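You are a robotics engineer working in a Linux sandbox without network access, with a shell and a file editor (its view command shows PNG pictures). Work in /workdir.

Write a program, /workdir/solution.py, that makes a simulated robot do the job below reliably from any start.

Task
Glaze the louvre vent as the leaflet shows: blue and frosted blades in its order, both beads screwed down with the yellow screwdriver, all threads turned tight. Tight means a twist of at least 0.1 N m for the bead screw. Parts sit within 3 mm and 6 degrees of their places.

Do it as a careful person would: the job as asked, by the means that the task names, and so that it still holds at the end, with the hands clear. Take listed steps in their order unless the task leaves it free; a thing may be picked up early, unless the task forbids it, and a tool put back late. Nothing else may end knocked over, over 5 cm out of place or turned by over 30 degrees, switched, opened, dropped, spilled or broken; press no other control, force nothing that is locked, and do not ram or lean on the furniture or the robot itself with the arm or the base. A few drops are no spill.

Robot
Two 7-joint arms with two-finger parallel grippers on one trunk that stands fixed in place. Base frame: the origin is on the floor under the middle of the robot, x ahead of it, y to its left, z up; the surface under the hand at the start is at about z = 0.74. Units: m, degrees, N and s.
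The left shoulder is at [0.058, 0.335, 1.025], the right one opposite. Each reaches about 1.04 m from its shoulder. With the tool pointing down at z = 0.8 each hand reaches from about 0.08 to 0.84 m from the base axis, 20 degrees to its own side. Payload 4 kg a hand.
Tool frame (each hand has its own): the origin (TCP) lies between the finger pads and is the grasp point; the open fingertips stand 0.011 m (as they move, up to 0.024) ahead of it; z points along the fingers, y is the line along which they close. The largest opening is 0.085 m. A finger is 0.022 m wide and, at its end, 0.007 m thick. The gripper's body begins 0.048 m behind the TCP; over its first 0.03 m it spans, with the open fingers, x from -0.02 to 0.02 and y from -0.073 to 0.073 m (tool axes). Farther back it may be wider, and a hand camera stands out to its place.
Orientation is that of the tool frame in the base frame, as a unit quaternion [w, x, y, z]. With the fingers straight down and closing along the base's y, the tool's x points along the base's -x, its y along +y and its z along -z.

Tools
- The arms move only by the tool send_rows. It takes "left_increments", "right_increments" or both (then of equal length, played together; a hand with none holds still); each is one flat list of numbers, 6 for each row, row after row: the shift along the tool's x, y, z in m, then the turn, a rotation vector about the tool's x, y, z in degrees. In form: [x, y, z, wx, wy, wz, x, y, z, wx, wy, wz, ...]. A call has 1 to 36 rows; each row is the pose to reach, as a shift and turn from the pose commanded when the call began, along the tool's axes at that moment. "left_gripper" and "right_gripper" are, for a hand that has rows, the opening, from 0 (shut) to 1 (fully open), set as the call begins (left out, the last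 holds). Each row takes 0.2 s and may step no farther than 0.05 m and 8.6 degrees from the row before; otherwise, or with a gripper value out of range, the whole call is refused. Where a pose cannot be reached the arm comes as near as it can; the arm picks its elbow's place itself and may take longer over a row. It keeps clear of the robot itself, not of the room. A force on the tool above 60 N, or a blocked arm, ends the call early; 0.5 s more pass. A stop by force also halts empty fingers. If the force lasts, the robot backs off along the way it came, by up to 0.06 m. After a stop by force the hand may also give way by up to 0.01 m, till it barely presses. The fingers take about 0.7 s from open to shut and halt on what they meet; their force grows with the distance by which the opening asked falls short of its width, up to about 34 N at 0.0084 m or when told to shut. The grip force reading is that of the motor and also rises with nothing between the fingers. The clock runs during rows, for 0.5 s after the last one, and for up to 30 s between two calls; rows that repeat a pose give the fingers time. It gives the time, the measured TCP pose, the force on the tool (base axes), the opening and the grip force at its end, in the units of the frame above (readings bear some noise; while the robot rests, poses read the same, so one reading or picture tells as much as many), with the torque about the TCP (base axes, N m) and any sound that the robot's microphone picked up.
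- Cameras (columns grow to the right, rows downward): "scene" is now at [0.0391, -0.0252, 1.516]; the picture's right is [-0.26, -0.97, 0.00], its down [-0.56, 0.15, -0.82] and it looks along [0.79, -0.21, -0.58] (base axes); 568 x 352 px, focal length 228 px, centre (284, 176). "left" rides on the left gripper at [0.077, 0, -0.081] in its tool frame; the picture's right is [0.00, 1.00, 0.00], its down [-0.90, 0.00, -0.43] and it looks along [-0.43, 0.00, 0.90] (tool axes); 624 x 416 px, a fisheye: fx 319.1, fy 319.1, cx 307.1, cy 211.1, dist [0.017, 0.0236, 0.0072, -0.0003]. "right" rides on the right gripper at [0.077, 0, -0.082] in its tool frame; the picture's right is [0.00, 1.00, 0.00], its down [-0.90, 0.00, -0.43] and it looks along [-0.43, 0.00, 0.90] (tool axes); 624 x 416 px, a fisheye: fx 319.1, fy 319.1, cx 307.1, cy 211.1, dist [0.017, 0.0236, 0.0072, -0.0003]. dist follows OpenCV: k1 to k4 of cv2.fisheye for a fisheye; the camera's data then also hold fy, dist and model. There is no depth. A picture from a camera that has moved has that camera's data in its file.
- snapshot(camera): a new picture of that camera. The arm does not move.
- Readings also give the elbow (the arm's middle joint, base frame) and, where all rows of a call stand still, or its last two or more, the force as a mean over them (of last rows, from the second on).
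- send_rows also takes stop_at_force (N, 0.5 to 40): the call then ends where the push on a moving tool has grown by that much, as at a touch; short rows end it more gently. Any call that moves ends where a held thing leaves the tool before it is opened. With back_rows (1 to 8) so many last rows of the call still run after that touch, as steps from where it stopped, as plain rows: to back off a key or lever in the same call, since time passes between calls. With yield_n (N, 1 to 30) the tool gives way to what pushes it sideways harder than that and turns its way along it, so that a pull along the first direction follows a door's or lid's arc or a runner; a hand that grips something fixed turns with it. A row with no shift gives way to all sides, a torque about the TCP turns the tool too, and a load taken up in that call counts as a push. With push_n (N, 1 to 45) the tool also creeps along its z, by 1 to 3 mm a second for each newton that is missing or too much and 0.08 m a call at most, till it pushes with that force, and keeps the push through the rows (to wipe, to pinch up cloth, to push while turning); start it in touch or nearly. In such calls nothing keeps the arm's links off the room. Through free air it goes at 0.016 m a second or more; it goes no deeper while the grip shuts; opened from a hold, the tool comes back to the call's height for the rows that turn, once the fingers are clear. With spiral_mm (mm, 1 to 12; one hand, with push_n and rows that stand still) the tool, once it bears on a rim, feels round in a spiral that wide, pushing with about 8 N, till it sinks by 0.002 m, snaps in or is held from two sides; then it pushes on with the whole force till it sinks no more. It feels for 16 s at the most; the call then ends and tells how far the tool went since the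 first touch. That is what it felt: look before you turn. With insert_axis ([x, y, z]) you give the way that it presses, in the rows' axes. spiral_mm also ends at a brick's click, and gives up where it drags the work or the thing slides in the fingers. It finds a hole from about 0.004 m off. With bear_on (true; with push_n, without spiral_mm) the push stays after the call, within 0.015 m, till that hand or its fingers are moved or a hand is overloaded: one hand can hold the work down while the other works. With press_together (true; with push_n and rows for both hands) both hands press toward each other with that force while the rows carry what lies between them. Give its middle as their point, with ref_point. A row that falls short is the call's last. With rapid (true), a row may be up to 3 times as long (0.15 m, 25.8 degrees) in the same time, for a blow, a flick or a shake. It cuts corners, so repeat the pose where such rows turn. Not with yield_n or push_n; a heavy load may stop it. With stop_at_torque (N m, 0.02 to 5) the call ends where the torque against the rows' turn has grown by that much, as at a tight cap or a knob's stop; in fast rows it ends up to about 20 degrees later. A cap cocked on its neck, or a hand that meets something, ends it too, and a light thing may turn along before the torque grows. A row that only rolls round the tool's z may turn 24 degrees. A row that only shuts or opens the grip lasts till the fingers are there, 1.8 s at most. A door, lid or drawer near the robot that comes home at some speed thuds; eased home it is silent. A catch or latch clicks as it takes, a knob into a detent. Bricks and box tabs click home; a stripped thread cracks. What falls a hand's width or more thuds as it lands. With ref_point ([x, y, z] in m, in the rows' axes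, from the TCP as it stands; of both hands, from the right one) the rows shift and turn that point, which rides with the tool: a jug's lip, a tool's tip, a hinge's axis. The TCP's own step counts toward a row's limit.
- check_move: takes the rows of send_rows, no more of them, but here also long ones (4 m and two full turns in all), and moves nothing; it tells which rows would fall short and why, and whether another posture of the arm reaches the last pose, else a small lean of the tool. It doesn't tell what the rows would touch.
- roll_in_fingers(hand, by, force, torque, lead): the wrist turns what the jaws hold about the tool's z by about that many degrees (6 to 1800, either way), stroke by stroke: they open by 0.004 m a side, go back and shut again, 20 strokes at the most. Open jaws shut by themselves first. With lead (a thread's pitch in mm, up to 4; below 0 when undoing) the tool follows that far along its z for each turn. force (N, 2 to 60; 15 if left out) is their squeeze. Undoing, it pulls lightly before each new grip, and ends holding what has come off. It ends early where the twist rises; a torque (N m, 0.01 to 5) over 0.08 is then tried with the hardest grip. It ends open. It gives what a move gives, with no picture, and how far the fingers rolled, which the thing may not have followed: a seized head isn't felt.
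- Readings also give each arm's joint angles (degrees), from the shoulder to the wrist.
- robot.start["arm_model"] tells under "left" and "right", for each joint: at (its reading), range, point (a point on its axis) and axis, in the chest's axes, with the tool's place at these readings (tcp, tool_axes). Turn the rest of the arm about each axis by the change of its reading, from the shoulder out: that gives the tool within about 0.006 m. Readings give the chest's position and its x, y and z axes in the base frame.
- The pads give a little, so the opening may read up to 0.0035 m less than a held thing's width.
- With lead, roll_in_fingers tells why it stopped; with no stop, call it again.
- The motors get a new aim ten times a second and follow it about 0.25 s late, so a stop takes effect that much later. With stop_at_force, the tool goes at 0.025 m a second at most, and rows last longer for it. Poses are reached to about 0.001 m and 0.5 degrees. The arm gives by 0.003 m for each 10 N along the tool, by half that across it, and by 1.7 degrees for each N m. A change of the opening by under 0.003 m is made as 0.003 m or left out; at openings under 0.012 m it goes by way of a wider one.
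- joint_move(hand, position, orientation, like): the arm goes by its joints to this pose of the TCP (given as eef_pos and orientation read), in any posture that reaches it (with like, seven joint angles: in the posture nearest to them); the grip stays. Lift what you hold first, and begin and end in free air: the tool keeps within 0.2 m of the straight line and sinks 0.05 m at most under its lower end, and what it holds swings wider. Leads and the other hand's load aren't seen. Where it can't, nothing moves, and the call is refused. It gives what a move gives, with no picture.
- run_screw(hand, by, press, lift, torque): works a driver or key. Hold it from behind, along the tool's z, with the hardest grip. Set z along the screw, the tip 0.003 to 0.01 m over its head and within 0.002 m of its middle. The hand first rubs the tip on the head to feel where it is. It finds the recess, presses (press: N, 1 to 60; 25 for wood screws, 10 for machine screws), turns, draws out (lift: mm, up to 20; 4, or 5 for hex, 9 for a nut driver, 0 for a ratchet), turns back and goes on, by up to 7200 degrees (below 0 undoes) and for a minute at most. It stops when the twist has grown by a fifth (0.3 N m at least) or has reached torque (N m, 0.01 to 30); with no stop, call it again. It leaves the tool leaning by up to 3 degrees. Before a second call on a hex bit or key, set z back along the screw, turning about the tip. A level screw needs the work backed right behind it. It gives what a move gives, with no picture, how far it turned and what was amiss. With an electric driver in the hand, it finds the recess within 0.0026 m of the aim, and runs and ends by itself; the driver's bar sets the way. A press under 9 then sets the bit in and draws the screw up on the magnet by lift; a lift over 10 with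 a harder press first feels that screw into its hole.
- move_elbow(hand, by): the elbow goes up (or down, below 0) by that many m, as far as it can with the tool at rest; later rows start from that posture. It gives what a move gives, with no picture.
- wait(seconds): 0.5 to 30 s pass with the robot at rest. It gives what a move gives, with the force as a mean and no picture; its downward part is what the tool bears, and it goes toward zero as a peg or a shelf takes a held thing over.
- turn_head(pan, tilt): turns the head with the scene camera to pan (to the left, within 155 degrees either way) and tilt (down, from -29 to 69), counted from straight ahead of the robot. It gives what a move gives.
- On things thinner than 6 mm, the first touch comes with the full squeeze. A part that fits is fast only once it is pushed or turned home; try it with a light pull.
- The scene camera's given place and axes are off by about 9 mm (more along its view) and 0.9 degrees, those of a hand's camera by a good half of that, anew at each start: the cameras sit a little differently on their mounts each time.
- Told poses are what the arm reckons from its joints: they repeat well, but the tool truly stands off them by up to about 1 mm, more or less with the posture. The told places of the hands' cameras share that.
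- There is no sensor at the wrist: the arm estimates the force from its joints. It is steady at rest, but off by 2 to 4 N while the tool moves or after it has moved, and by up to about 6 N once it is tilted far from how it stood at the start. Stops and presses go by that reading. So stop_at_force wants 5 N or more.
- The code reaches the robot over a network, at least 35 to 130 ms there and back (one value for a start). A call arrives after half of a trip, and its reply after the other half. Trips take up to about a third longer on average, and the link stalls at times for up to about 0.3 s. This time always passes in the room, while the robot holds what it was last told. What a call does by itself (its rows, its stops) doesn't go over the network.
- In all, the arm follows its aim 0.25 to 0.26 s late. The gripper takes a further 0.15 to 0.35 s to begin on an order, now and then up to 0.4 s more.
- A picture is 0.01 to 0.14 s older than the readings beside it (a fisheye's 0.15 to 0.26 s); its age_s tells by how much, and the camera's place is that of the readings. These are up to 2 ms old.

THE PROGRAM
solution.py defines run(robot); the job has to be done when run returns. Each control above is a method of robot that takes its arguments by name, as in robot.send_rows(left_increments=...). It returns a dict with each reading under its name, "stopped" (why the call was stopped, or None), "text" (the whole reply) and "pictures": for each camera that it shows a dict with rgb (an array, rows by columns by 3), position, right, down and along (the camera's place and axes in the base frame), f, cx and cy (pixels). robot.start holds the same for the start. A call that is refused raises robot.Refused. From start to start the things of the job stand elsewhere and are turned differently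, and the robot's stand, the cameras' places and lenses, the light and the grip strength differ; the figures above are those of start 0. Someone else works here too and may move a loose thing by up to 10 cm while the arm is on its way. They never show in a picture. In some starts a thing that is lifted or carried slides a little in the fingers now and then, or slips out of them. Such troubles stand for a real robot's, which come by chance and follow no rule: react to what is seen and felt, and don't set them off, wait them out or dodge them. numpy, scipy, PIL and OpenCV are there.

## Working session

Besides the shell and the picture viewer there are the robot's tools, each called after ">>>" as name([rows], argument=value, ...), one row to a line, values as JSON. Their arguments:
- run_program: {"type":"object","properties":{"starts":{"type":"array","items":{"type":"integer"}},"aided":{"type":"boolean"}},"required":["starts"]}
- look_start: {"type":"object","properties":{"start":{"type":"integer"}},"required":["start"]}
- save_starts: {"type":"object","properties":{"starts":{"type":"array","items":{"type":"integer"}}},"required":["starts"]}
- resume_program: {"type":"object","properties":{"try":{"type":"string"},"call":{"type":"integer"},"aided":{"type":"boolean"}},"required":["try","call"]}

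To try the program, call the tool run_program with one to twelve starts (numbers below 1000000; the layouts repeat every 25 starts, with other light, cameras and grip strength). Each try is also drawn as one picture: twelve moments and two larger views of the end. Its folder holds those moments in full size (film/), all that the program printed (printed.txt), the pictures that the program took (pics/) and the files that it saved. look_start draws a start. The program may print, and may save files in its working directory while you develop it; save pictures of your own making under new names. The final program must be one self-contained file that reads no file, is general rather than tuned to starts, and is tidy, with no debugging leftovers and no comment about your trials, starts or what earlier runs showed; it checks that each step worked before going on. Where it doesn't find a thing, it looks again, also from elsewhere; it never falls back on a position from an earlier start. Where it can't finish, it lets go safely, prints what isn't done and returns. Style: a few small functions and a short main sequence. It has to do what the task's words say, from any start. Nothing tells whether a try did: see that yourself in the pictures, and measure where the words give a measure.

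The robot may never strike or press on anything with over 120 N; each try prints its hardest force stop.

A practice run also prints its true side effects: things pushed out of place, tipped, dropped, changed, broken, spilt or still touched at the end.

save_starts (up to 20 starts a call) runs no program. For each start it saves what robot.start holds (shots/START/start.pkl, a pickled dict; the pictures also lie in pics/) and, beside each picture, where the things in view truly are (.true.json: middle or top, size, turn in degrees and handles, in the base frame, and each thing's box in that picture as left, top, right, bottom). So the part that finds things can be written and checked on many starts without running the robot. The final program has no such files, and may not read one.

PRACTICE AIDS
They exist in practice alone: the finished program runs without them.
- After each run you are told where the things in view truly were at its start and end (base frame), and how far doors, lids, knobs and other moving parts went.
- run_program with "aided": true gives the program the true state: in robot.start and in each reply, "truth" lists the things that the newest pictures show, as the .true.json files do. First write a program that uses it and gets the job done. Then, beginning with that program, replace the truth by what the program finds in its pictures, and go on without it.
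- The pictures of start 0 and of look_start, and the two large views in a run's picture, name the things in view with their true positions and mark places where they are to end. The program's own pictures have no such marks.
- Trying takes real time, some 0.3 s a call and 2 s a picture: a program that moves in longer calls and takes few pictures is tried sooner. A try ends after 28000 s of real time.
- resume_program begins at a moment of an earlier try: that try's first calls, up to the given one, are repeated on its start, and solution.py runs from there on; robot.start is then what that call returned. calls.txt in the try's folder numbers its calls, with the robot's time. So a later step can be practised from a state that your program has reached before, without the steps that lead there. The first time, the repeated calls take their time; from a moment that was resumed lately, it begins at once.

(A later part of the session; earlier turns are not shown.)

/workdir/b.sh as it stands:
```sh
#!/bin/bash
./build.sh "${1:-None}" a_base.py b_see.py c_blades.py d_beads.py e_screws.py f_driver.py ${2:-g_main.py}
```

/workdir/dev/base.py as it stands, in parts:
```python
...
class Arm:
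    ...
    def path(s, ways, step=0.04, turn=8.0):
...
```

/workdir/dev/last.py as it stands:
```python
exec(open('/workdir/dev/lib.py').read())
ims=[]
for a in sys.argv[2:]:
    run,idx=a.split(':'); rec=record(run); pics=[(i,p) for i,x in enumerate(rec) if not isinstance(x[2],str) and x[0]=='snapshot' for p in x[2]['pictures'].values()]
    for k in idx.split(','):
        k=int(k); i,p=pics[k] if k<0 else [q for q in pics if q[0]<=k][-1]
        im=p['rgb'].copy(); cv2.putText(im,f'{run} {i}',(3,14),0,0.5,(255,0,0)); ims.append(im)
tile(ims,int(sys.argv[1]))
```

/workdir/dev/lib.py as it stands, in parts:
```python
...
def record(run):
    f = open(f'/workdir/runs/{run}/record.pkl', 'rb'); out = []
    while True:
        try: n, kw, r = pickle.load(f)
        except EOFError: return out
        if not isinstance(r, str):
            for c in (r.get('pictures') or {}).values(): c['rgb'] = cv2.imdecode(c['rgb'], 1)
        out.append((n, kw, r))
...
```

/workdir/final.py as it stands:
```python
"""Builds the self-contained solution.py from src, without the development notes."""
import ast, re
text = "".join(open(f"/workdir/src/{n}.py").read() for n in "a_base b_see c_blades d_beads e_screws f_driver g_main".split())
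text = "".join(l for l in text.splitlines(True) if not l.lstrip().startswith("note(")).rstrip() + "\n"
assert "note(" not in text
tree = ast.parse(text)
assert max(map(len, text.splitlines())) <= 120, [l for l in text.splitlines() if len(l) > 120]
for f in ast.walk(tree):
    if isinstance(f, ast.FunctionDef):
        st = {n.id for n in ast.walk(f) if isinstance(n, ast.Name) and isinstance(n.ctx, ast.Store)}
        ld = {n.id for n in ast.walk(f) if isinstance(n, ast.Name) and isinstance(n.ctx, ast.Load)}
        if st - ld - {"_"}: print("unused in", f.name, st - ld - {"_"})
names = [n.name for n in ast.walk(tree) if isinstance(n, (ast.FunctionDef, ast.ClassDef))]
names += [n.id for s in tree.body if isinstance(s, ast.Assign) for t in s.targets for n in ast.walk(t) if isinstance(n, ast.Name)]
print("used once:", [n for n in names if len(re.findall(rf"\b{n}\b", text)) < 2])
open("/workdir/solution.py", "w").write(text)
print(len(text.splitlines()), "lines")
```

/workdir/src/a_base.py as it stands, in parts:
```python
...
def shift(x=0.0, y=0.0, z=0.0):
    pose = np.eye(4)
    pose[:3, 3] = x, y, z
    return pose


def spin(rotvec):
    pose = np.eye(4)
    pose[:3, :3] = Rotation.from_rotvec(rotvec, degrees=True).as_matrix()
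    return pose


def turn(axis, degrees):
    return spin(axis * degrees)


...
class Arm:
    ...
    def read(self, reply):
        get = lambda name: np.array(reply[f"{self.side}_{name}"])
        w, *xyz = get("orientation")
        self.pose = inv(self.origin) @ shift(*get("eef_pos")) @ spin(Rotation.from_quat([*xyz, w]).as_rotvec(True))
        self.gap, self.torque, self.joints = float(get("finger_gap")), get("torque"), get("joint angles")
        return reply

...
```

```bash
cd /workdir && python final.py && cp solution.py /tmp/final_045.py && cp -r src src_045 && ./b.sh
```

```text
used once: ['run']
1344 lines
```

>>> run_program(starts=[175,176,177,179,181,182,183,188,190,196,197,199])

```text
start 175: the program ran to its end; ended at 1194 s after 738 calls; force stops 0; side effects: none; picture: runs/045_start175/film.png
truly, at the start (base frame, m): blue blade middle [0.695, 0.196, 0.79], turned -90.0 degrees; frosted blade middle [0.695, 0.16, 0.79], turned -90.0 degrees; frosted blade middle [0.695, 0.268, 0.79], turned -90.0 degrees; blue blade middle [0.695, 0.232, 0.79], turned -90.0 degrees; frosted blade middle [0.695, 0.34, 0.79], turned -90.0 degrees; blue blade middle [0.695, 0.304, 0.79], turned -90.0 degrees; glazing bead middle [0.695, -0.265, 0.768], turned 0.0 degrees; glazing bead middle [0.695, -0.325, 0.768], turned 0.0 degrees; bead screw middle [0.579, -0.15, 0.764], turned -162.0 degrees; bead screw middle [0.524, -0.329, 0.749], turned -6.0 degrees; louvre frame middle [0.72, -0.05, 0.79], turned -90.0 degrees; louvre job board middle [0.695, -0.05, 0.755], turned -90.0 degrees
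truly, at the end (base frame, m): blue blade middle [0.72, 0.049, 0.789], turned 90.0 degrees; frosted blade middle [0.721, 0.009, 0.789], turned 90.0 degrees; frosted blade middle [0.721, -0.031, 0.789], turned 90.0 degrees; blue blade middle [0.72, -0.071, 0.789], turned 90.0 degrees; frosted blade middle [0.72, -0.111, 0.789], turned 90.0 degrees; blue blade middle [0.72, -0.151, 0.789], turned 90.0 degrees; glazing bead middle [0.802, -0.051, 0.824], turned 90.0 degrees; glazing bead middle [0.638, -0.05, 0.824], turned 90.0 degrees; bead screw middle [0.802, -0.05, 0.824], turned 157.0 degrees; bead screw middle [0.638, -0.05, 0.824], turned 14.0 degrees; cross screwdriver middle [0.743, -0.408, 0.77], turned 0.0 degrees; louvre frame middle [0.72, -0.05, 0.79], turned -90.0 degrees; louvre job board middle [0.695, -0.05, 0.755], turned -90.0 degrees
far screw: the screw is no longer where it was
The far screw is down and stands against about 0.58 N m.
The near screw is down and stands against about 0.69 N m.

start 176: the program ran to its end; ended at 1126 s after 639 calls; force stops 0; side effects: none; picture: runs/045_start176/film.png
truly, at the start (base frame, m): blue blade middle [0.695, 0.296, 0.79], turned -90.0 degrees; frosted blade middle [0.695, 0.26, 0.79], turned -90.0 degrees; frosted blade middle [0.695, 0.368, 0.79], turned -90.0 degrees; blue blade middle [0.695, 0.332, 0.79], turned -90.0 degrees; frosted blade middle [0.695, 0.44, 0.79], turned -90.0 degrees; blue blade middle [0.695, 0.404, 0.79], turned -90.0 degrees; glazing bead middle [0.695, -0.165, 0.768], turned 0.0 degrees; glazing bead middle [0.695, -0.225, 0.768], turned 0.0 degrees; bead screw middle [0.517, -0.292, 0.744], turned -54.0 degrees; bead screw middle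 [0.564, -0.078, 0.764], turned 138.0 degrees; louvre frame middle [0.72, 0.05, 0.79], turned -90.0 degrees; louvre job board middle [0.695, 0.05, 0.755], turned -90.0 degrees
truly, at the end (base frame, m): blue blade middle [0.721, 0.149, 0.789], turned 90.0 degrees; frosted blade middle [0.72, 0.109, 0.789], turned 90.0 degrees; frosted blade middle [0.72, 0.069, 0.789], turned 90.0 degrees; blue blade middle [0.719, 0.029, 0.789], turned 90.0 degrees; frosted blade middle [0.719, -0.011, 0.789], turned 90.0 degrees; blue blade middle [0.72, -0.051, 0.789], turned 90.0 degrees; glazing bead middle [0.802, 0.049, 0.824], turned 90.0 degrees; glazing bead middle [0.638, 0.05, 0.824], turned 90.0 degrees; bead screw middle [0.638, 0.05, 0.824], turned 109.0 degrees; bead screw middle [0.802, 0.049, 0.824], turned 104.0 degrees; cross screwdriver middle [0.743, -0.309, 0.77], turned 0.0 degrees; louvre frame middle [0.72, 0.049, 0.79], turned -90.0 degrees; louvre job board middle [0.695, 0.05, 0.755], turned -90.0 degrees; louvre leaflet middle [1.036, -0.14, 0.873], turned -91.0 degrees
The far screw is down and stands against about 0.68 N m.
The near screw is down and stands against about 0.76 N m.

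start 177: the program ran to its end; ended at 996 s after 629 calls; force stops 0; side effects: none; picture: runs/045_start177/film.png
truly, at the start (base frame, m): blue blade middle [0.695, 0.246, 0.79], turned -90.0 degrees; frosted blade middle [0.695, 0.21, 0.79], turned -90.0 degrees; frosted blade middle [0.695, 0.318, 0.79], turned -90.0 degrees; blue blade middle [0.695, 0.282, 0.79], turned -90.0 degrees; frosted blade middle [0.695, 0.39, 0.79], turned -90.0 degrees; blue blade middle [0.695, 0.354, 0.79], turned -90.0 degrees; glazing bead middle [0.695, -0.215, 0.768], turned 0.0 degrees; glazing bead middle [0.695, -0.275, 0.768], turned 0.0 degrees; bead screw middle [0.682, -0.417, 0.764], turned -44.0 degrees; bead screw middle [0.612, -0.398, 0.764], turned -1.0 degrees; louvre job board middle [0.695, 0.0, 0.755], turned -90.0 degrees; louvre frame middle [0.72, 0.0, 0.79], turned -90.0 degrees
truly, at the end (base frame, m): blue blade middle [0.721, 0.099, 0.789], turned 90.0 degrees; frosted blade middle [0.721, 0.059, 0.789], turned 90.0 degrees; frosted blade middle [0.721, 0.019, 0.789], turned 90.0 degrees; blue blade middle [0.721, -0.021, 0.789], turned 90.0 degrees; frosted blade middle [0.721, -0.061, 0.789], turned 90.0 degrees; blue blade middle [0.72, -0.101, 0.789], turned 90.0 degrees; glazing bead middle [0.802, -0.002, 0.824], turned 90.0 degrees; glazing bead middle [0.639, 0.0, 0.824], turned 90.0 degrees; bead screw middle [0.803, -0.001, 0.824], turned -81.0 degrees; bead screw middle [0.639, -0.001, 0.824], turned -45.0 degrees; cross screwdriver middle [0.745, -0.357, 0.77], turned -1.0 degrees; louvre frame middle [0.721, -0.001, 0.79], turned -90.0 degrees; louvre job board middle [0.695, 0.0, 0.755], turned -90.0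 degrees
The far screw is down and stands against about 0.62 N m.
The near screw is down and stands against about 0.57 N m.

start 179: the program ran to its end; ended at 275 s after 126 calls; force stops 0; side effects: none; picture: runs/045_start179/film.png
truly, at the start (base frame, m): blue blade middle [0.695, 0.096, 0.79], turned -90.0 degrees; frosted blade middle [0.695, 0.06, 0.79], turned -90.0 degrees; frosted blade middle [0.695, 0.168, 0.79], turned -90.0 degrees; blue blade middle [0.695, 0.132, 0.79], turned -90.0 degrees; frosted blade middle [0.695, 0.24, 0.79], turned -90.0 degrees; blue blade middle [0.695, 0.204, 0.79], turned -90.0 degrees; glazing bead middle [0.695, -0.365, 0.768], turned 0.0 degrees; glazing bead middle [0.695, -0.425, 0.768], turned 0.0 degrees; bead screw middle [0.66, -0.549, 0.764], turned 44.0 degrees; bead screw middle [0.61, -0.508, 0.764], turned 106.0 degrees; louvre job board middle [0.695, -0.15, 0.755], turned -90.0 degrees; louvre frame middle [0.72, -0.15, 0.79], turned -90.0 degrees
truly, at the end (base frame, m): blue blade middle [0.695, 0.096, 0.79], turned -90.0 degrees; frosted blade middle [0.669, -0.59, 0.752], turned 90.0 degrees; frosted blade middle [0.695, 0.168, 0.79], turned -90.0 degrees; blue blade middle [0.695, 0.132, 0.79], turned -90.0 degrees; frosted blade middle [0.695, 0.24, 0.79], turned -90.0 degrees; blue blade middle [0.695, 0.204, 0.79], turned -90.0 degrees; glazing bead middle [0.695, -0.365, 0.768], turned 0.0 degrees; glazing bead middle [0.695, -0.425, 0.768], turned 0.0 degrees; bead screw middle [0.66, -0.549, 0.764], turned 44.0 degrees; bead screw middle [0.61, -0.508, 0.764], turned 106.0 degrees; cross screwdriver middle [0.74, -0.51, 0.77], turned 0.0 degrees;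 louvre frame middle [0.72, -0.15, 0.79], turned -90.0 degrees; louvre job board middle [0.695, -0.15, 0.755], turned -90.0 degrees; louvre leaflet middle [1.068, -0.428, 0.873], turned -86.0 degrees
blade 1: the blade in the hand has the wrong colour
blade 1: the blade in the hand has the wrong colour
blade 1: the blade in the hand has the wrong colour
blade 1: the blade in the hand has the wrong colour
blade 1: the blade in the hand has the wrong colour
blade 1: the blade in the hand has the wrong colour
blade 1: the blade in the hand has the wrong colour
blade 1: the blade in the hand has the wrong colour
Not done: blade 1, blade 2, blade 3, blade 4, blade 5, blade 6, far bead, near bead, far screw, near screw, tightening the far screw, tightening the near screw, putting the screwdriver back

start 181: the program ran to its end; ended at 1149 s after 704 calls; force stops 0; side effects: none; picture: runs/045_start181/film.png
truly, at the start (base frame, m): blue blade middle [0.745, 0.146, 0.79], turned -90.0 degrees; frosted blade middle [0.745, 0.11, 0.79], turned -90.0 degrees; frosted blade middle [0.745, 0.218, 0.79], turned -90.0 degrees; blue blade middle [0.745, 0.182, 0.79], turned -90.0 degrees; frosted blade middle [0.745, 0.29, 0.79], turned -90.0 degrees; blue blade middle [0.745, 0.254, 0.79], turned -90.0 degrees; glazing bead middle [0.745, -0.315, 0.768], turned 0.0 degrees; glazing bead middle [0.745, -0.375, 0.768], turned 0.0 degrees; bead screw middle [0.573, -0.21, 0.749], turned 75.0 degrees; bead screw middle [0.571, -0.279, 0.744], turned 62.0 degrees; louvre frame middle [0.77, -0.1, 0.79], turned -90.0 degrees; louvre job board middle [0.745, -0.1, 0.755], turned -90.0 degrees
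truly, at the end (base frame, m): blue blade middle [0.771, -0.001, 0.789], turned 90.0 degrees; frosted blade middle [0.771, -0.041, 0.789], turned 90.0 degrees; frosted blade middle [0.771, -0.081, 0.789], turned 90.0 degrees; blue blade middle [0.77, -0.121, 0.789], turned 90.0 degrees; frosted blade middle [0.77, -0.161, 0.789], turned 90.0 degrees; blue blade middle [0.77, -0.201, 0.789], turned 90.0 degrees; glazing bead middle [0.853, -0.101, 0.824], turned 90.0 degrees; glazing bead middle [0.689, -0.101, 0.824], turned 90.0 degrees; bead screw middle [0.852, -0.101, 0.824], turned 3.0 degrees; bead screw middle [0.688, -0.101, 0.824], turned 155.0 degrees; cross screwdriver middle [0.797, -0.458, 0.77], turned 0.0 degrees; louvre frame middle [0.77, -0.101, 0.79], turned -90.0 degrees; louvre job board middle [0.745, -0.101, 0.755], turned -90.0 degrees
The far screw is down and stands against about 0.70 N m.
The near screw is down and stands against about 0.71 N m.

start 182: the program ran to its end; ended at 277 s after 126 calls; force stops 0; side effects: none; picture: runs/045_start182/film.png
truly, at the start (base frame, m): blue blade middle [0.695, 0.196, 0.79], turned -90.0 degrees; frosted blade middle [0.695, 0.16, 0.79], turned -90.0 degrees; frosted blade middle [0.695, 0.268, 0.79], turned -90.0 degrees; blue blade middle [0.695, 0.232, 0.79], turned -90.0 degrees; frosted blade middle [0.695, 0.34, 0.79], turned -90.0 degrees; blue blade middle [0.695, 0.304, 0.79], turned -90.0 degrees; glazing bead middle [0.695, -0.265, 0.768], turned 0.0 degrees; glazing bead middle [0.695, -0.325, 0.768], turned 0.0 degrees; bead screw middle [0.641, -0.368, 0.764], turned 161.0 degrees; bead screw middle [0.587, -0.48, 0.744], turned 131.0 degrees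; louvre frame middle [0.72, -0.05, 0.79], turned -90.0 degrees; louvre job board middle [0.695, -0.05, 0.755], turned -90.0 degrees
truly, at the end (base frame, m): blue blade middle [0.695, 0.196, 0.79], turned -90.0 degrees; frosted blade middle [0.693, -0.572, 0.742], turned 90.0 degrees; frosted blade middle [0.695, 0.268, 0.79], turned -90.0 degrees; blue blade middle [0.695, 0.232, 0.79], turned -90.0 degrees; frosted blade middle [0.695, 0.34, 0.79], turned -90.0 degrees; blue blade middle [0.695, 0.304, 0.79], turned -90.0 degrees; glazing bead middle [0.695, -0.265, 0.768], turned 0.0 degrees; glazing bead middle [0.695, -0.325, 0.768], turned 0.0 degrees; bead screw middle [0.641, -0.368, 0.764], turned 161.0 degrees; bead screw middle [0.587, -0.48, 0.744], turned 131.0 degrees; cross screwdriver middle [0.74, -0.41, 0.77], turned 0.0 degrees; louvre frame middle [0.72, -0.05, 0.79], turned -90.0 degrees; louvre job board middle [0.695, -0.05, 0.755], turned -90.0 degrees; louvre leaflet middle [1.035, -0.386, 0.873], turned -75.0 degrees
blade 1: the blade in the hand has the wrong colour
blade 1: the blade in the hand has the wrong colour
blade 1: the blade in the hand has the wrong colour
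blade 1: the blade in the hand has the wrong colour
blade 1: the blade in the hand has the wrong colour
blade 1: the blade in the hand has the wrong colour
blade 1: the blade in the hand has the wrong colour
blade 1: the blade in the hand has the wrong colour
Not done: blade 1, blade 2, blade 3, blade 4, blade 5, blade 6, far bead, near bead, far screw, near screw, tightening the far screw, tightening the near screw, putting the screwdriver back

start 183: the program ran to its end; ended at 1083 s after 681 calls; force stops 0; side effects: none; picture: runs/045_start183/film.png
truly, at the start (base frame, m): blue blade middle [0.695, 0.296, 0.79], turned -90.0 degrees; frosted blade middle [0.695, 0.26, 0.79], turned -90.0 degrees; frosted blade middle [0.695, 0.368, 0.79], turned -90.0 degrees; blue blade middle [0.695, 0.332, 0.79], turned -90.0 degrees; frosted blade middle [0.695, 0.44, 0.79], turned -90.0 degrees; blue blade middle [0.695, 0.404, 0.79], turned -90.0 degrees; glazing bead middle [0.695, -0.165, 0.768], turned 0.0 degrees; glazing bead middle [0.695, -0.225, 0.768], turned 0.0 degrees; bead screw middle [0.56, -0.074, 0.764], turned -157.0 degrees; bead screw middle [0.584, -0.113, 0.764], turned 121.0 degrees; louvre frame middle [0.72, 0.05, 0.79], turned -90.0 degrees; louvre job board middle [0.695, 0.05, 0.755], turned -90.0 degrees; cross screwdriver middle [0.74, -0.31, 0.77], turned 0.0 degrees
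truly, at the end (base frame, m): blue blade middle [0.721, 0.149, 0.789], turned 90.0 degrees; frosted blade middle [0.721, 0.109, 0.789], turned 90.0 degrees; frosted blade middle [0.721, 0.069, 0.789], turned 90.0 degrees; blue blade middle [0.721, 0.029, 0.789], turned 90.0 degrees; frosted blade middle [0.72, -0.011, 0.789], turned 90.0 degrees; blue blade middle [0.721, -0.051, 0.789], turned 90.0 degrees; glazing bead middle [0.803, 0.049, 0.824], turned 90.0 degrees; glazing bead middle [0.638, 0.05, 0.824], turned 90.0 degrees; bead screw middle [0.638, 0.05, 0.824], turned 169.0 degrees; bead screw middle [0.802, 0.049, 0.824], turned 49.0 degrees; cross screwdriver middle [0.744, -0.307, 0.77], turned 1.0 degrees; louvre frame middle [0.72, 0.05, 0.79], turned -90.0 degrees; louvre job board middle [0.695, 0.05, 0.755], turned -90.0 degrees; louvre leaflet middle [1.062, -0.244, 0.873], turned -84.0 degrees
The far screw is down and stands against about 0.77 N m.
The near screw is down and stands against about 0.62 N m.

start 188: the program ran to its end; ended at 651 s after 374 calls; force stops 0; side effects: none; picture: runs/045_start188/film.png
truly, at the start (base frame, m): blue blade middle [0.695, 0.246, 0.79], turned -90.0 degrees; frosted blade middle [0.695, 0.21, 0.79], turned -90.0 degrees; frosted blade middle [0.695, 0.318, 0.79], turned -90.0 degrees; blue blade middle [0.695, 0.282, 0.79], turned -90.0 degrees; frosted blade middle [0.695, 0.39, 0.79], turned -90.0 degrees; blue blade middle [0.695, 0.354, 0.79], turned -90.0 degrees; glazing bead middle [0.695, -0.215, 0.768], turned 0.0 degrees; glazing bead middle [0.695, -0.275, 0.768], turned 0.0 degrees; bead screw middle [0.679, -0.41, 0.764], turned 162.0 degrees; bead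 screw middle [0.52, -0.387, 0.744], turned 127.0 degrees; louvre frame middle [0.72, 0.0, 0.79], turned -90.0 degrees; louvre job board middle [0.695, 0.0, 0.755], turned -90.0 degrees
truly, at the end (base frame, m): blue blade middle [0.72, 0.1, 0.789], turned 90.0 degrees; frosted blade middle [0.72, 0.06, 0.789], turned 90.0 degrees; frosted blade middle [0.721, 0.02, 0.789], turned 90.0 degrees; blue blade middle [0.72, -0.02, 0.789], turned 90.0 degrees; frosted blade middle [0.72, -0.06, 0.789], turned 90.0 degrees; blue blade middle [0.72, -0.1, 0.789], turned 90.0 degrees; glazing bead middle [0.876, 0.001, 0.754], turned 90.0 degrees; glazing bead middle [0.803, 0.0, 0.824], turned 90.0 degrees; bead screw middle [0.679, -0.41, 0.764], turned 162.0 degrees; cross screwdriver middle [0.74, -0.36, 0.77], turned 0.0 degrees; louvre frame middle [0.721, 0.0, 0.79], turned -90.0 degrees; louvre job board middle [0.695, 0.0, 0.755], turned -90.0 degrees; louvre leaflet middle [1.013, -0.309, 0.873], turned -85.0 degrees
far bead: the bead does not lie on its pins
far bead: stopped in row 3 (right hand): the held thing left the tool; the commanded pose is now the measured one
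near bead: no bead is in sight
near bead: the bead is no longer where it was
near bead: no bead is in sight
near bead: no bead is in sight
near bead: no bead is in sight
near bead: no bead is in sight
near bead: no bead is in sight
near bead: the bead is no longer where it was
Not done: near bead, far screw, near screw, tightening the far screw, tightening the near screw, putting the screwdriver back

start 190: the program ran to its end; ended at 1077 s after 674 calls; force stops 0; side effects: none; picture: runs/045_start190/film.png
truly, at the start (base frame, m): blue blade middle [0.745, 0.146, 0.79], turned -90.0 degrees; frosted blade middle [0.745, 0.11, 0.79], turned -90.0 degrees; frosted blade middle [0.745, 0.218, 0.79], turned -90.0 degrees; blue blade middle [0.745, 0.182, 0.79], turned -90.0 degrees; frosted blade middle [0.745, 0.29, 0.79], turned -90.0 degrees; blue blade middle [0.745, 0.254, 0.79], turned -90.0 degrees; glazing bead middle [0.745, -0.315, 0.768], turned 0.0 degrees; glazing bead middle [0.745, -0.375, 0.768], turned 0.0 degrees; bead screw middle [0.571, -0.299, 0.749], turned 63.0 degrees; bead screw middle [0.662, -0.455, 0.764], turned 140.0 degrees; louvre frame middle [0.77, -0.1, 0.79], turned -90.0 degrees; louvre job board middle [0.745, -0.1, 0.755], turned -90.0 degrees
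truly, at the end (base frame, m): blue blade middle [0.771, -0.001, 0.789], turned 90.0 degrees; frosted blade middle [0.771, -0.041, 0.789], turned 90.0 degrees; frosted blade middle [0.771, -0.081, 0.789], turned 90.0 degrees; blue blade middle [0.771, -0.121, 0.789], turned 90.0 degrees; frosted blade middle [0.771, -0.161, 0.789], turned 90.0 degrees; blue blade middle [0.77, -0.201, 0.789], turned 90.0 degrees; glazing bead middle [0.853, -0.102, 0.824], turned 90.0 degrees; glazing bead middle [0.688, -0.101, 0.824], turned 90.0 degrees; bead screw middle [0.852, -0.101, 0.824], turned 31.0 degrees; bead screw middle [0.688, -0.101, 0.824], turned 36.0 degrees; cross screwdriver middle [0.795, -0.457, 0.77], turned -1.0 degrees; louvre frame middle [0.77, -0.101, 0.79], turned -90.0 degrees; louvre job board middle [0.745, -0.1, 0.755], turned -90.0 degrees; louvre leaflet middle [1.098, -0.404, 0.873], turned -85.0 degrees
near screw: the screw is no longer where it was
The far screw is down and stands against about 0.57 N m.
The near screw is down and stands against about 0.66 N m.

start 196: the program ran to its end; ended at 1296 s after 778 calls; force stops 0; side effects: none; picture: runs/045_start196/film.png
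truly, at the start (base frame, m): blue blade middle [0.745, 0.196, 0.79], turned -90.0 degrees; frosted blade middle [0.745, 0.16, 0.79], turned -90.0 degrees; frosted blade middle [0.745, 0.268, 0.79], turned -90.0 degrees; blue blade middle [0.745, 0.232, 0.79], turned -90.0 degrees; frosted blade middle [0.745, 0.34, 0.79], turned -90.0 degrees; blue blade middle [0.745, 0.304, 0.79], turned -90.0 degrees; glazing bead middle [0.745, -0.265, 0.768], turned 0.0 degrees; glazing bead middle [0.745, -0.325, 0.768], turned 0.0 degrees; bead screw middle [0.601, -0.193, 0.764], turned -82.0 degrees; bead screw middle [0.567, -0.301, 0.744], turned -91.0 degrees
truly, at the end (base frame, m): blue blade middle [0.771, 0.05, 0.789], turned 90.0 degrees; frosted blade middle [0.771, 0.01, 0.789], turned 90.0 degrees; frosted blade middle [0.77, -0.03, 0.789], turned 90.0 degrees; blue blade middle [0.77, -0.07, 0.789], turned 90.0 degrees; frosted blade middle [0.77, -0.11, 0.789], turned 90.0 degrees; blue blade middle [0.77, -0.15, 0.789], turned 90.0 degrees; glazing bead middle [0.853, -0.051, 0.824], turned 90.0 degrees; glazing bead middle [0.688, -0.05, 0.824], turned 90.0 degrees; bead screw middle [0.852, -0.05, 0.824], turned -116.0 degrees; bead screw middle [0.688, -0.05, 0.824], turned 17.0 degrees; cross screwdriver middle [0.793, -0.406, 0.77], turned 0.0 degrees; louvre frame middle [0.77, -0.05, 0.79], turned -90.0 degrees; louvre job board middle [0.745, -0.051, 0.755], turned -90.0 degrees; louvre leaflet middle [1.07, -0.351, 0.873], turned -86.0 degrees
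The far screw is down and stands against about 0.55 N m.
tightening the near screw: the handle has crept too far through the jaws
The near screw is down and stands against about 0.73 N m.

start 197: the program ran to its end; ended at 1194 s after 738 calls; force stops 0; side effects: none; picture: runs/045_start197/film.png
truly, at the start (base frame, m): blue blade middle [0.695, 0.296, 0.79], turned -90.0 degrees; frosted blade middle [0.695, 0.26, 0.79], turned -90.0 degrees; frosted blade middle [0.695, 0.368, 0.79], turned -90.0 degrees; blue blade middle [0.695, 0.332, 0.79], turned -90.0 degrees; frosted blade middle [0.695, 0.44, 0.79], turned -90.0 degrees; blue blade middle [0.695, 0.404, 0.79], turned -90.0 degrees; glazing bead middle [0.695, -0.165, 0.768], turned 0.0 degrees; glazing bead middle [0.695, -0.225, 0.768], turned 0.0 degrees; bead screw middle [0.534, 0.019, 0.764], turned -156.0 degrees; bead screw middle [0.529, -0.382, 0.744], turned 168.0 degrees; louvre frame middle [0.72, 0.05, 0.79], turned -90.0 degrees
truly, at the end (base frame, m): blue blade middle [0.721, 0.149, 0.789], turned 90.0 degrees; frosted blade middle [0.721, 0.109, 0.789], turned 90.0 degrees; frosted blade middle [0.721, 0.069, 0.789], turned 90.0 degrees; blue blade middle [0.72, 0.029, 0.789], turned 90.0 degrees; frosted blade middle [0.721, -0.011, 0.789], turned 90.0 degrees; blue blade middle [0.72, -0.051, 0.789], turned 90.0 degrees; glazing bead middle [0.802, 0.049, 0.824], turned 90.0 degrees; glazing bead middle [0.638, 0.05, 0.824], turned 90.0 degrees; bead screw middle [0.802, 0.049, 0.824], turned 161.0 degrees; bead screw middle [0.638, 0.05, 0.824], turned -40.0 degrees; cross screwdriver middle [0.744, -0.306, 0.77], turned 0.0 degrees;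 louvre frame middle [0.72, 0.049, 0.79], turned -90.0 degrees; louvre job board middle [0.695, 0.049, 0.755], turned -90.0 degrees; louvre leaflet middle [1.026, -0.266, 0.873], turned -90.0 degrees
The far screw is down and stands against about 0.59 N m.
The near screw is down and stands against about 0.47 N m.

start 199: the program ran to its end; ended at 1121 s after 709 calls; force stops 0; side effects: none; picture: runs/045_start199/film.png
truly, at the start (base frame, m): blue blade middle [0.745, 0.196, 0.79], turned -90.0 degrees; frosted blade middle [0.745, 0.16, 0.79], turned -90.0 degrees; frosted blade middle [0.745, 0.268, 0.79], turned -90.0 degrees; blue blade middle [0.745, 0.232, 0.79], turned -90.0 degrees; frosted blade middle [0.745, 0.34, 0.79], turned -90.0 degrees; blue blade middle [0.745, 0.304, 0.79], turned -90.0 degrees; glazing bead middle [0.745, -0.265, 0.768], turned 0.0 degrees; glazing bead middle [0.745, -0.325, 0.768], turned 0.0 degrees; bead screw middle [0.689, -0.448, 0.764], turned -176.0 degrees
truly, at the end (base frame, m): blue blade middle [0.771, 0.05, 0.789], turned 90.0 degrees; frosted blade middle [0.771, 0.01, 0.789], turned 90.0 degrees; frosted blade middle [0.77, -0.03, 0.789], turned 90.0 degrees; blue blade middle [0.77, -0.07, 0.789], turned 90.0 degrees; frosted blade middle [0.769, -0.11, 0.789], turned 90.0 degrees; blue blade middle [0.77, -0.15, 0.789], turned 90.0 degrees; glazing bead middle [0.852, -0.05, 0.824], turned 90.0 degrees; glazing bead middle [0.688, -0.049, 0.824], turned 90.0 degrees; bead screw middle [0.852, -0.05, 0.824], turned 64.0 degrees; bead screw middle [0.688, -0.05, 0.824], turned 71.0 degrees; cross screwdriver middle [0.794, -0.408, 0.77], turned 1.0 degrees; louvre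 frame middle [0.77, -0.05, 0.79], turned -90.0 degrees; louvre job board middle [0.745, -0.05, 0.755], turned -90.0 degrees; louvre leaflet middle [1.097, -0.227, 0.873], turned -98.0 degrees
The far screw is down and stands against about 0.54 N m.
The near screw is down and stands against about 0.92 N m.
```

```bash
cd /workdir; for s in 179 182; do grep -E "leaflet|rack|edge|blade " runs/045_start$s/notes.txt | head -6 | cut -c1-190; done; grep -v EXTRA runs/045_start188/notes.txt | sed -n '/bead/,$p' | head -40 | cut -c1-170; python - <<'E'
import re,glob,subprocess
for s in (179,182):
    t=open(f'/workdir/runs/045_start{s}/notes.txt').read()
    print(re.findall(r'\|(\d+)\] (rack|edge|blade) ',t)[:5])
E
```

```text
[65|23] leaflet [True, False, False, True, False, True]
[107|44] rack -0.09 True -0.005 0.0197
[109|46] edge 0.6281 [-0.0255  0.2101  0.006 ] -0.168 [ 46.4  51.2  41.7  68.1 -30.2  52.1  -7.1]
[129|60] blade 1.101 0.2248 [-0.0023 -0.0008 -0.0003] -0.5855 [0.0014 0.0003 0.0007] 0.2805 [5.5778 5.5778 5.5775]
[129|60] TROUBLE blade 1 the blade in the hand has the wrong colour
[145|68] blade 1.1032 0.2147 [-0.0028 -0.0024 -0.0008] -0.5091 [0.0018 0.0002 0.0008] 0.387 [5.5777 5.5779 5.5777]
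[62|23] leaflet [True, False, False, True, False, True]
[113|44] rack -0.09 True 0.0452 0.0507
[115|46] edge 0.616 [-0.0246  0.2095  0.006 ] 0.0 [ 41.5  47.7  45.9  78.4 -38.4  48.7   9.4]
[134|60] blade 1.0746 0.159 [ 0.001  -0.0014 -0.0011] 0.1079 [ 0.0007  0.0003 -0.0004] 0.2095 [5.5788 5.5794 5.5792]
[134|60] TROUBLE blade 1 the blade in the hand has the wrong colour
[150|68] blade 1.053 0.1562 [ 0.0011 -0.0017 -0.0006] 0.1618 [ 0.0004 -0.0002 -0.0007] 0.3195 [5.5794 5.5792 5.5795]
[329|186] bead -0.2 0.4228 [-0.0269 -0.2153 -0.046 ] 0.2512
[331|188] bead near 0.9965 [-0.0265 -0.2153 -0.0452] -0.001 [ -9.9  39.2 -37.3 100.3  57.9  34.6 -61.1]
[341|194] bead held 0.8468 [ 0.     -0.0015 -0.0004] [0.0014 2.     0.0794]
[348|196] bead held 0.5699 [0.0001 0.     0.    ] [-0. -0. -0.]
[348|196] holes 10 0.9996 [ 0.0008 -0.0003  0.0009] 0.0
[352|199] STOP stopped in row 6 (right hand): the force on the tool changed by as much as was asked; the commanded pose now l
[352|199] bead down [-0.0002 -0.0001  0.0038] [-0.32  0.   -0.15] [ -1.6  79.2 -73.8  30.6  50.3  71.   68.5]
[356|203] bead seat 1 0.9926 [0.0002 0.0009 0.0045] -0.2521
[356|203] TROUBLE far bead the bead does not lie on its pins
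[374|213] bead seat 1 0.993 [0.0002 0.0006 0.0046] -0.2801
[378|215] bead near 0.9926 [0.0812 0.0001 0.0156] 90.5259 [  6.   74.3 -73.7  13.8  50.2  84.2  72. ]
[383|219] STOP stopped in row 3 (right hand): the held thing left the tool; the commanded pose is now the measured one
[383|219] TROUBLE far bead stopped in row 3 (right hand): the held thing left the tool; the commanded pose is now the measured one
[400|229] bead seat 1 0.9425 [ 0.0002 -0.0007 -0.0088] 0.112
[406|231] bead -0.2 0.2084 [-0.0467 -0.167  -0.046 ] 21.228
[406|231] bead -0.26 0.4743 [-0.0277 -0.2742 -0.046 ] -0.0301
[408|233] bead near 0.9963 [-0.0274 -0.2747 -0.0451] -0.002 [-16.   37.4 -34.7 102.3  53.4  29.9 -51.7]
[418|239] bead held 0.8879 [-0.0005 -0.0012  0.0012] [0.003  1.     0.3412]
[425|241] bead held 0.6786 [0.0002 0.     0.    ] [-0. -0.  0.]
[425|241] holes 10 0.9997 [0.0007 0.     0.0007] 0.1492
[430|244] STOP stopped in row 6 (right hand): the force on the tool changed by as much as was asked; the commanded pose now l
[430|244] bead down [ 0.0003 -0.0006  0.0028] [-0.24  0.1  -0.26] [ -0.5  79.2 -72.9  28.6  50.   72.   68.5]
[434|248] bead seat 1 0.9846 [-0.0004  0.      0.0017] -0.1681
[442|254] bead -0.2 0.2087 [-0.0475 -0.1629 -0.046 ] 19.4699
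[442|254] bead -0.26 0.1054 [-0.1028 -0.2999 -0.046 ] -27.5673
[442|254] bead -0.32 0.1526 [-0.024  -0.3347 -0.046 ] -4.6653
[442|254] bead -0.38 0.2257 [-0.0261 -0.3978 -0.046 ] -0.2512
[442|254] bead -0.44 0.1826 [-0.1418 -0.3987 -0.046 ] 6.1095
[446|256] bead -0.2 0.3311 [ 0.0611 -0.1935 -0.046 ] 87.0006
[446|256] bead -0.26 0.3022 [ 0.0595 -0.2384 -0.046 ] 87.1946
[446|256] bead -0.32 0.2264 [ 0.0589 -0.2918 -0.046 ] -90.0046
[446|256] bead -0.38 0.2655 [-0.0455 -0.4013 -0.046 ] -0.2512
[446|256] bead -0.44 0.2366 [ 0.0689 -0.4018 -0.046 ] -0.3335
[450|258] bead -0.2 0.2262 [-0.0927 -0.1658 -0.046 ] 79.8907
[450|258] bead -0.26 0.2502 [ 0.0483 -0.2601 -0.046 ] 84.644
[450|258] bead -0.32 0.1775 [-0.0239 -0.3339 -0.046 ] -4.4342
[450|258] bead -0.38 0.2529 [-0.0249 -0.3952 -0.046 ] -0.2781
[450|258] bead -0.44 0.1979 [-0.1391 -0.4131 -0.046 ] 34.8853
[450|258] TROUBLE near bead no bead is in sight
[464|268] bead seat -1 0.9573 [ 0.0008  0.0004 -0.0082] 0.0
[('44', 'rack'), ('46', 'edge'), ('60', 'blade'), ('68', 'blade'), ('76', 'blade')]
[('44', 'rack'), ('46', 'edge'), ('60', 'blade'), ('68', 'blade'), ('76', 'blade')]
```

```bash
cd /workdir && python dev/last.py 3 045_start179:44,46,60 045_start182:44,46,60 045_start188:196,203,229; grep -h "rack " runs/0{27,28,29,34,36,39,45}_*/notes.txt | awk '{print $3,$4,$5,$6}' | awk '$3>-0.3{print $1, $3, $4}' | sort -k1,1 -k3,3n | awk '{k=$1; if(!(k in n)){lo[k]=$3} n[k]++; hi[k]=$3; if(n[k]<=6) a[k]=a[k]" "$3} END{for(k in n) print k,n[k],lo[k],hi[k],a[k]}'
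```

```text
-0.09 173 -0.0001 0.1754  -0.0001 0.0197 0.0257 0.0415 0.0507 0.0644
0.054 194 -0.1324 0.0021  -0.1324 -0.1267 -0.1236 -0.1162 -0.114 -0.1135
0.018 84 0.0962 0.1807  0.0962 0.0989 0.1102 0.1108 0.1108 0.1156
-0.054 109 -0.0755 0.0112  -0.0755 -0.068 -0.0569 -0.0539 -0.0513 -0.0487
-0.018 184 -0.0738 0.0033  -0.0738 -0.0732 -0.0708 -0.0702 -0.0679 -0.0582
0.09 103 -0.0888 0.1914  -0.0888 -0.0843 -0.0631 -0.061 -0.0573 -0.0569
```

View /workdir/pics/b.png

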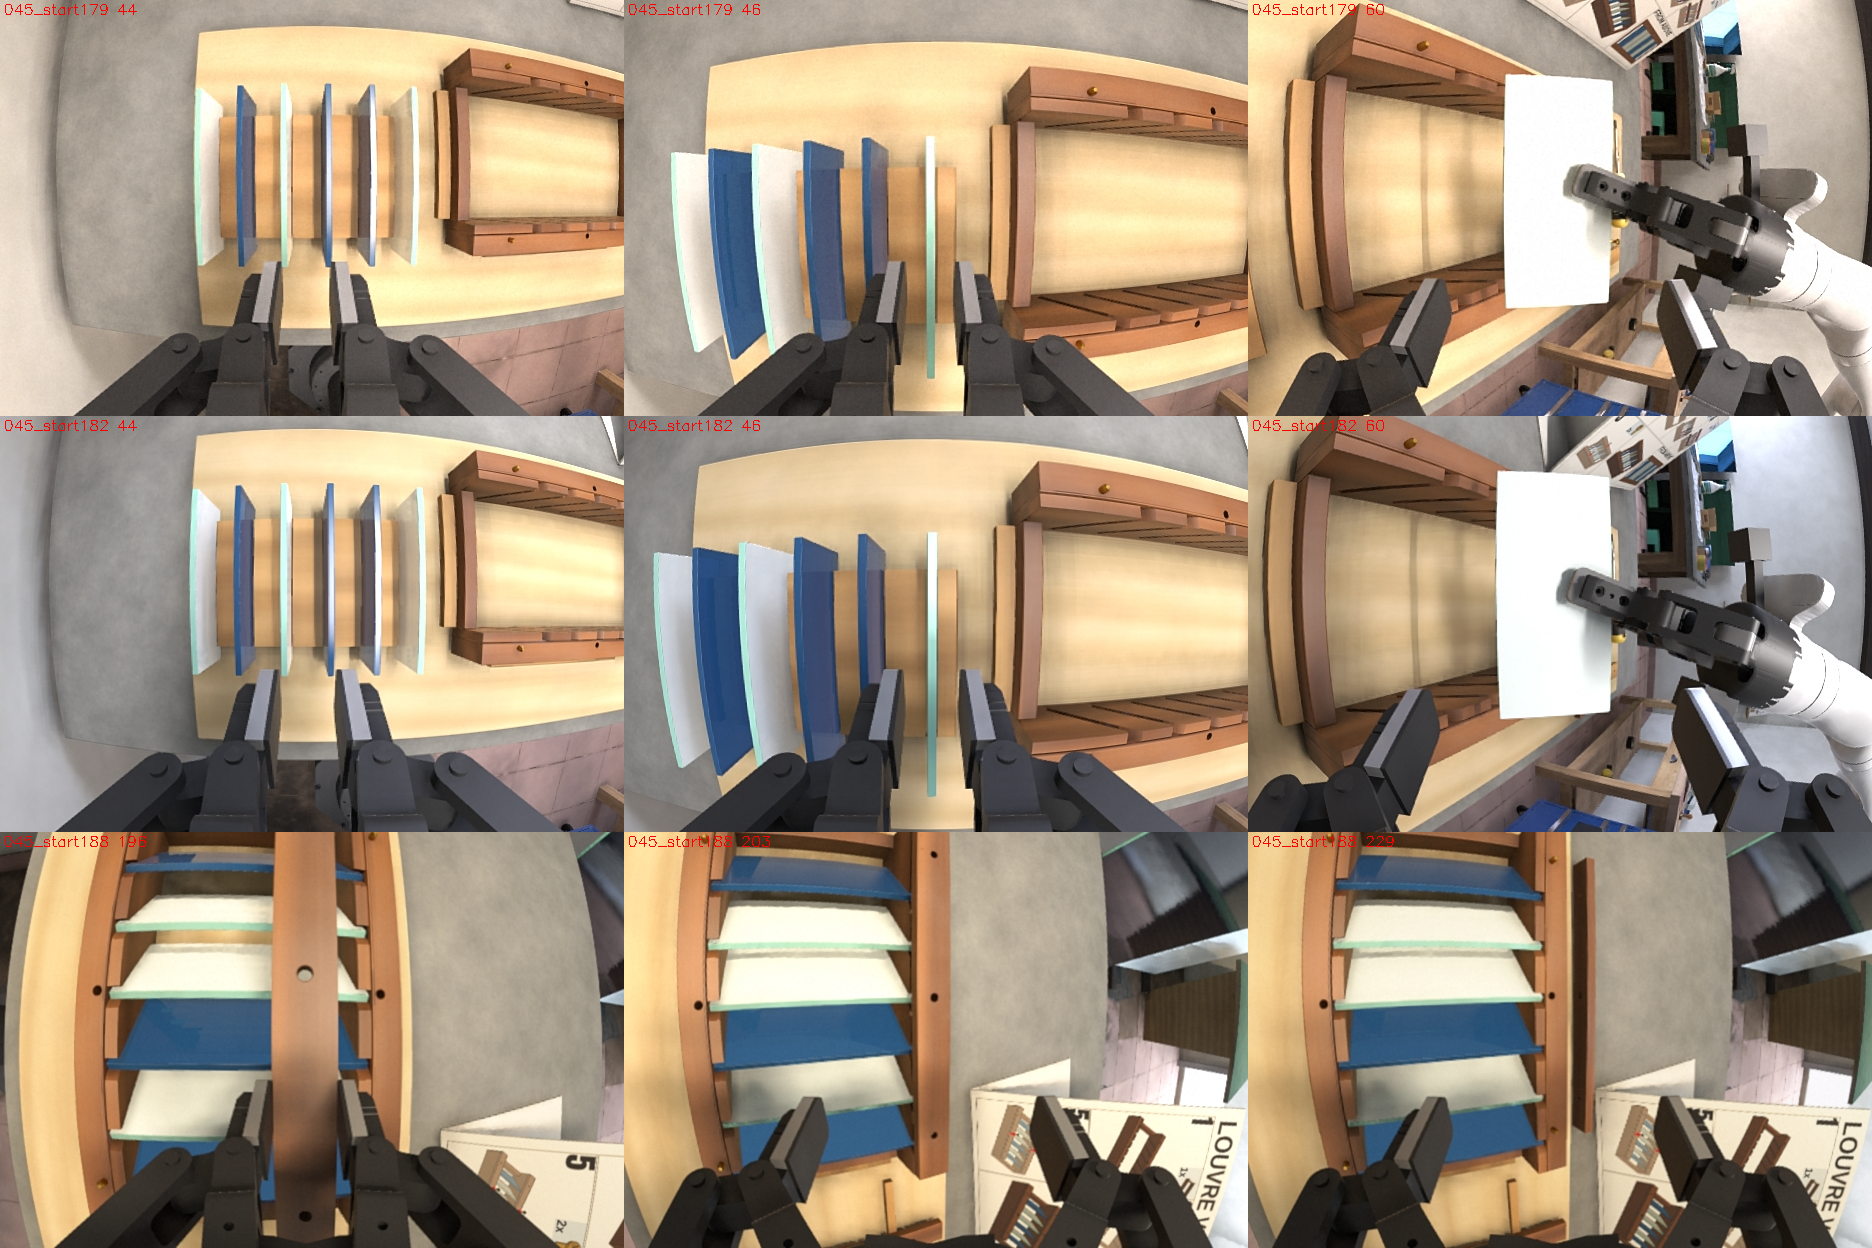

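```bash
cd /workdir && cat dev/vw.py; cat > dev/rackdata.py <<'E'
exec(open('/workdir/dev/lib.py').read())
import re
from multiprocessing import Pool
def one(d):
    t=open(d+'/notes.txt').read()
    def cal(side):
        ms=re.findall(r'calibrate '+side+r' \d+ \S+ \[(.*?)\] \[(.*?)\] (\S+)',t)
        m=ms[-1]; v=np.array(m[0].split(),float)
        return shift(*v[:3]/1000)@spin(v[3:6]), shift(*np.array(m[1].split(),float))@turn(Z,float(m[2]))
    try: mount,origin=cal('left')
    except Exception: return []
    want={}
    for m in re.finditer(r'\|(\d+)\] rack ',t): want[int(m.group(1))]=None
    for m in re.finditer(r'\|(\d+)\] edge (\S+) \[(.*?)\] (\S+)',t):
        if float(m.group(2))>0.4: want[int(m.group(1))]=shift(*np.array(m.group(3).split(),float))@turn(Z,float(m.group(4)))
    f=open(d+'/record.pkl','rb'); out=[]
    for i in range(max(want)+1):
        n,kw,r=pickle.load(f)
        if i in want:
            p=dict(r['pictures']['left']); out.append((d[-12:],i,p,origin,mount,want[i]))
    return out
ds=sorted(sum([glob.glob(f'/workdir/runs/{p}_*') for p in '027 028 029 034 036 039 045'.split()],[]))
with Pool(8) as P: data=sum(P.map(one,[d for d in ds if os.path.exists(d+'/record.pkl')]),[])
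pickle.dump(data,open('/tmp/rack.pkl','wb')); print(len(data))
E
python dev/rackdata.py; nproc
```

```text
exec(open('/workdir/dev/lib.py').read())
import re
_R={}
def views_of(run, idxs, side):
    rec=_R.setdefault(run,None) or record(run); _R[run]=rec; t=open(f'/workdir/runs/{run}/notes.txt').read()
    m=re.search(r'calibrate '+side+r' \S+ \S+ \[(.*?)\] \[(.*?)\] (\S+)',t); v=np.array(m.group(1).split(),float); o=np.array(m.group(2).split(),float)
    origin=shift(*o)@turn(Z,float(m.group(3))); mount=shift(*v[:3]/1000)@spin(v[3:6])
    pics=[(i,p) for i,x in enumerate(rec) if not isinstance(x[2],str) and x[0]=='snapshot' for p in x[2]['pictures'].values()]
    return [View([q for q in pics if q[0]<=k][-1][1],origin,mount) for k in idxs]
class Fake:
    def __init__(s,v): s.v=list(v)
    def look_twice(s,*a):
        if not s.v: raise Trouble('out')
        return s.v.pop(0)
1038
2
```

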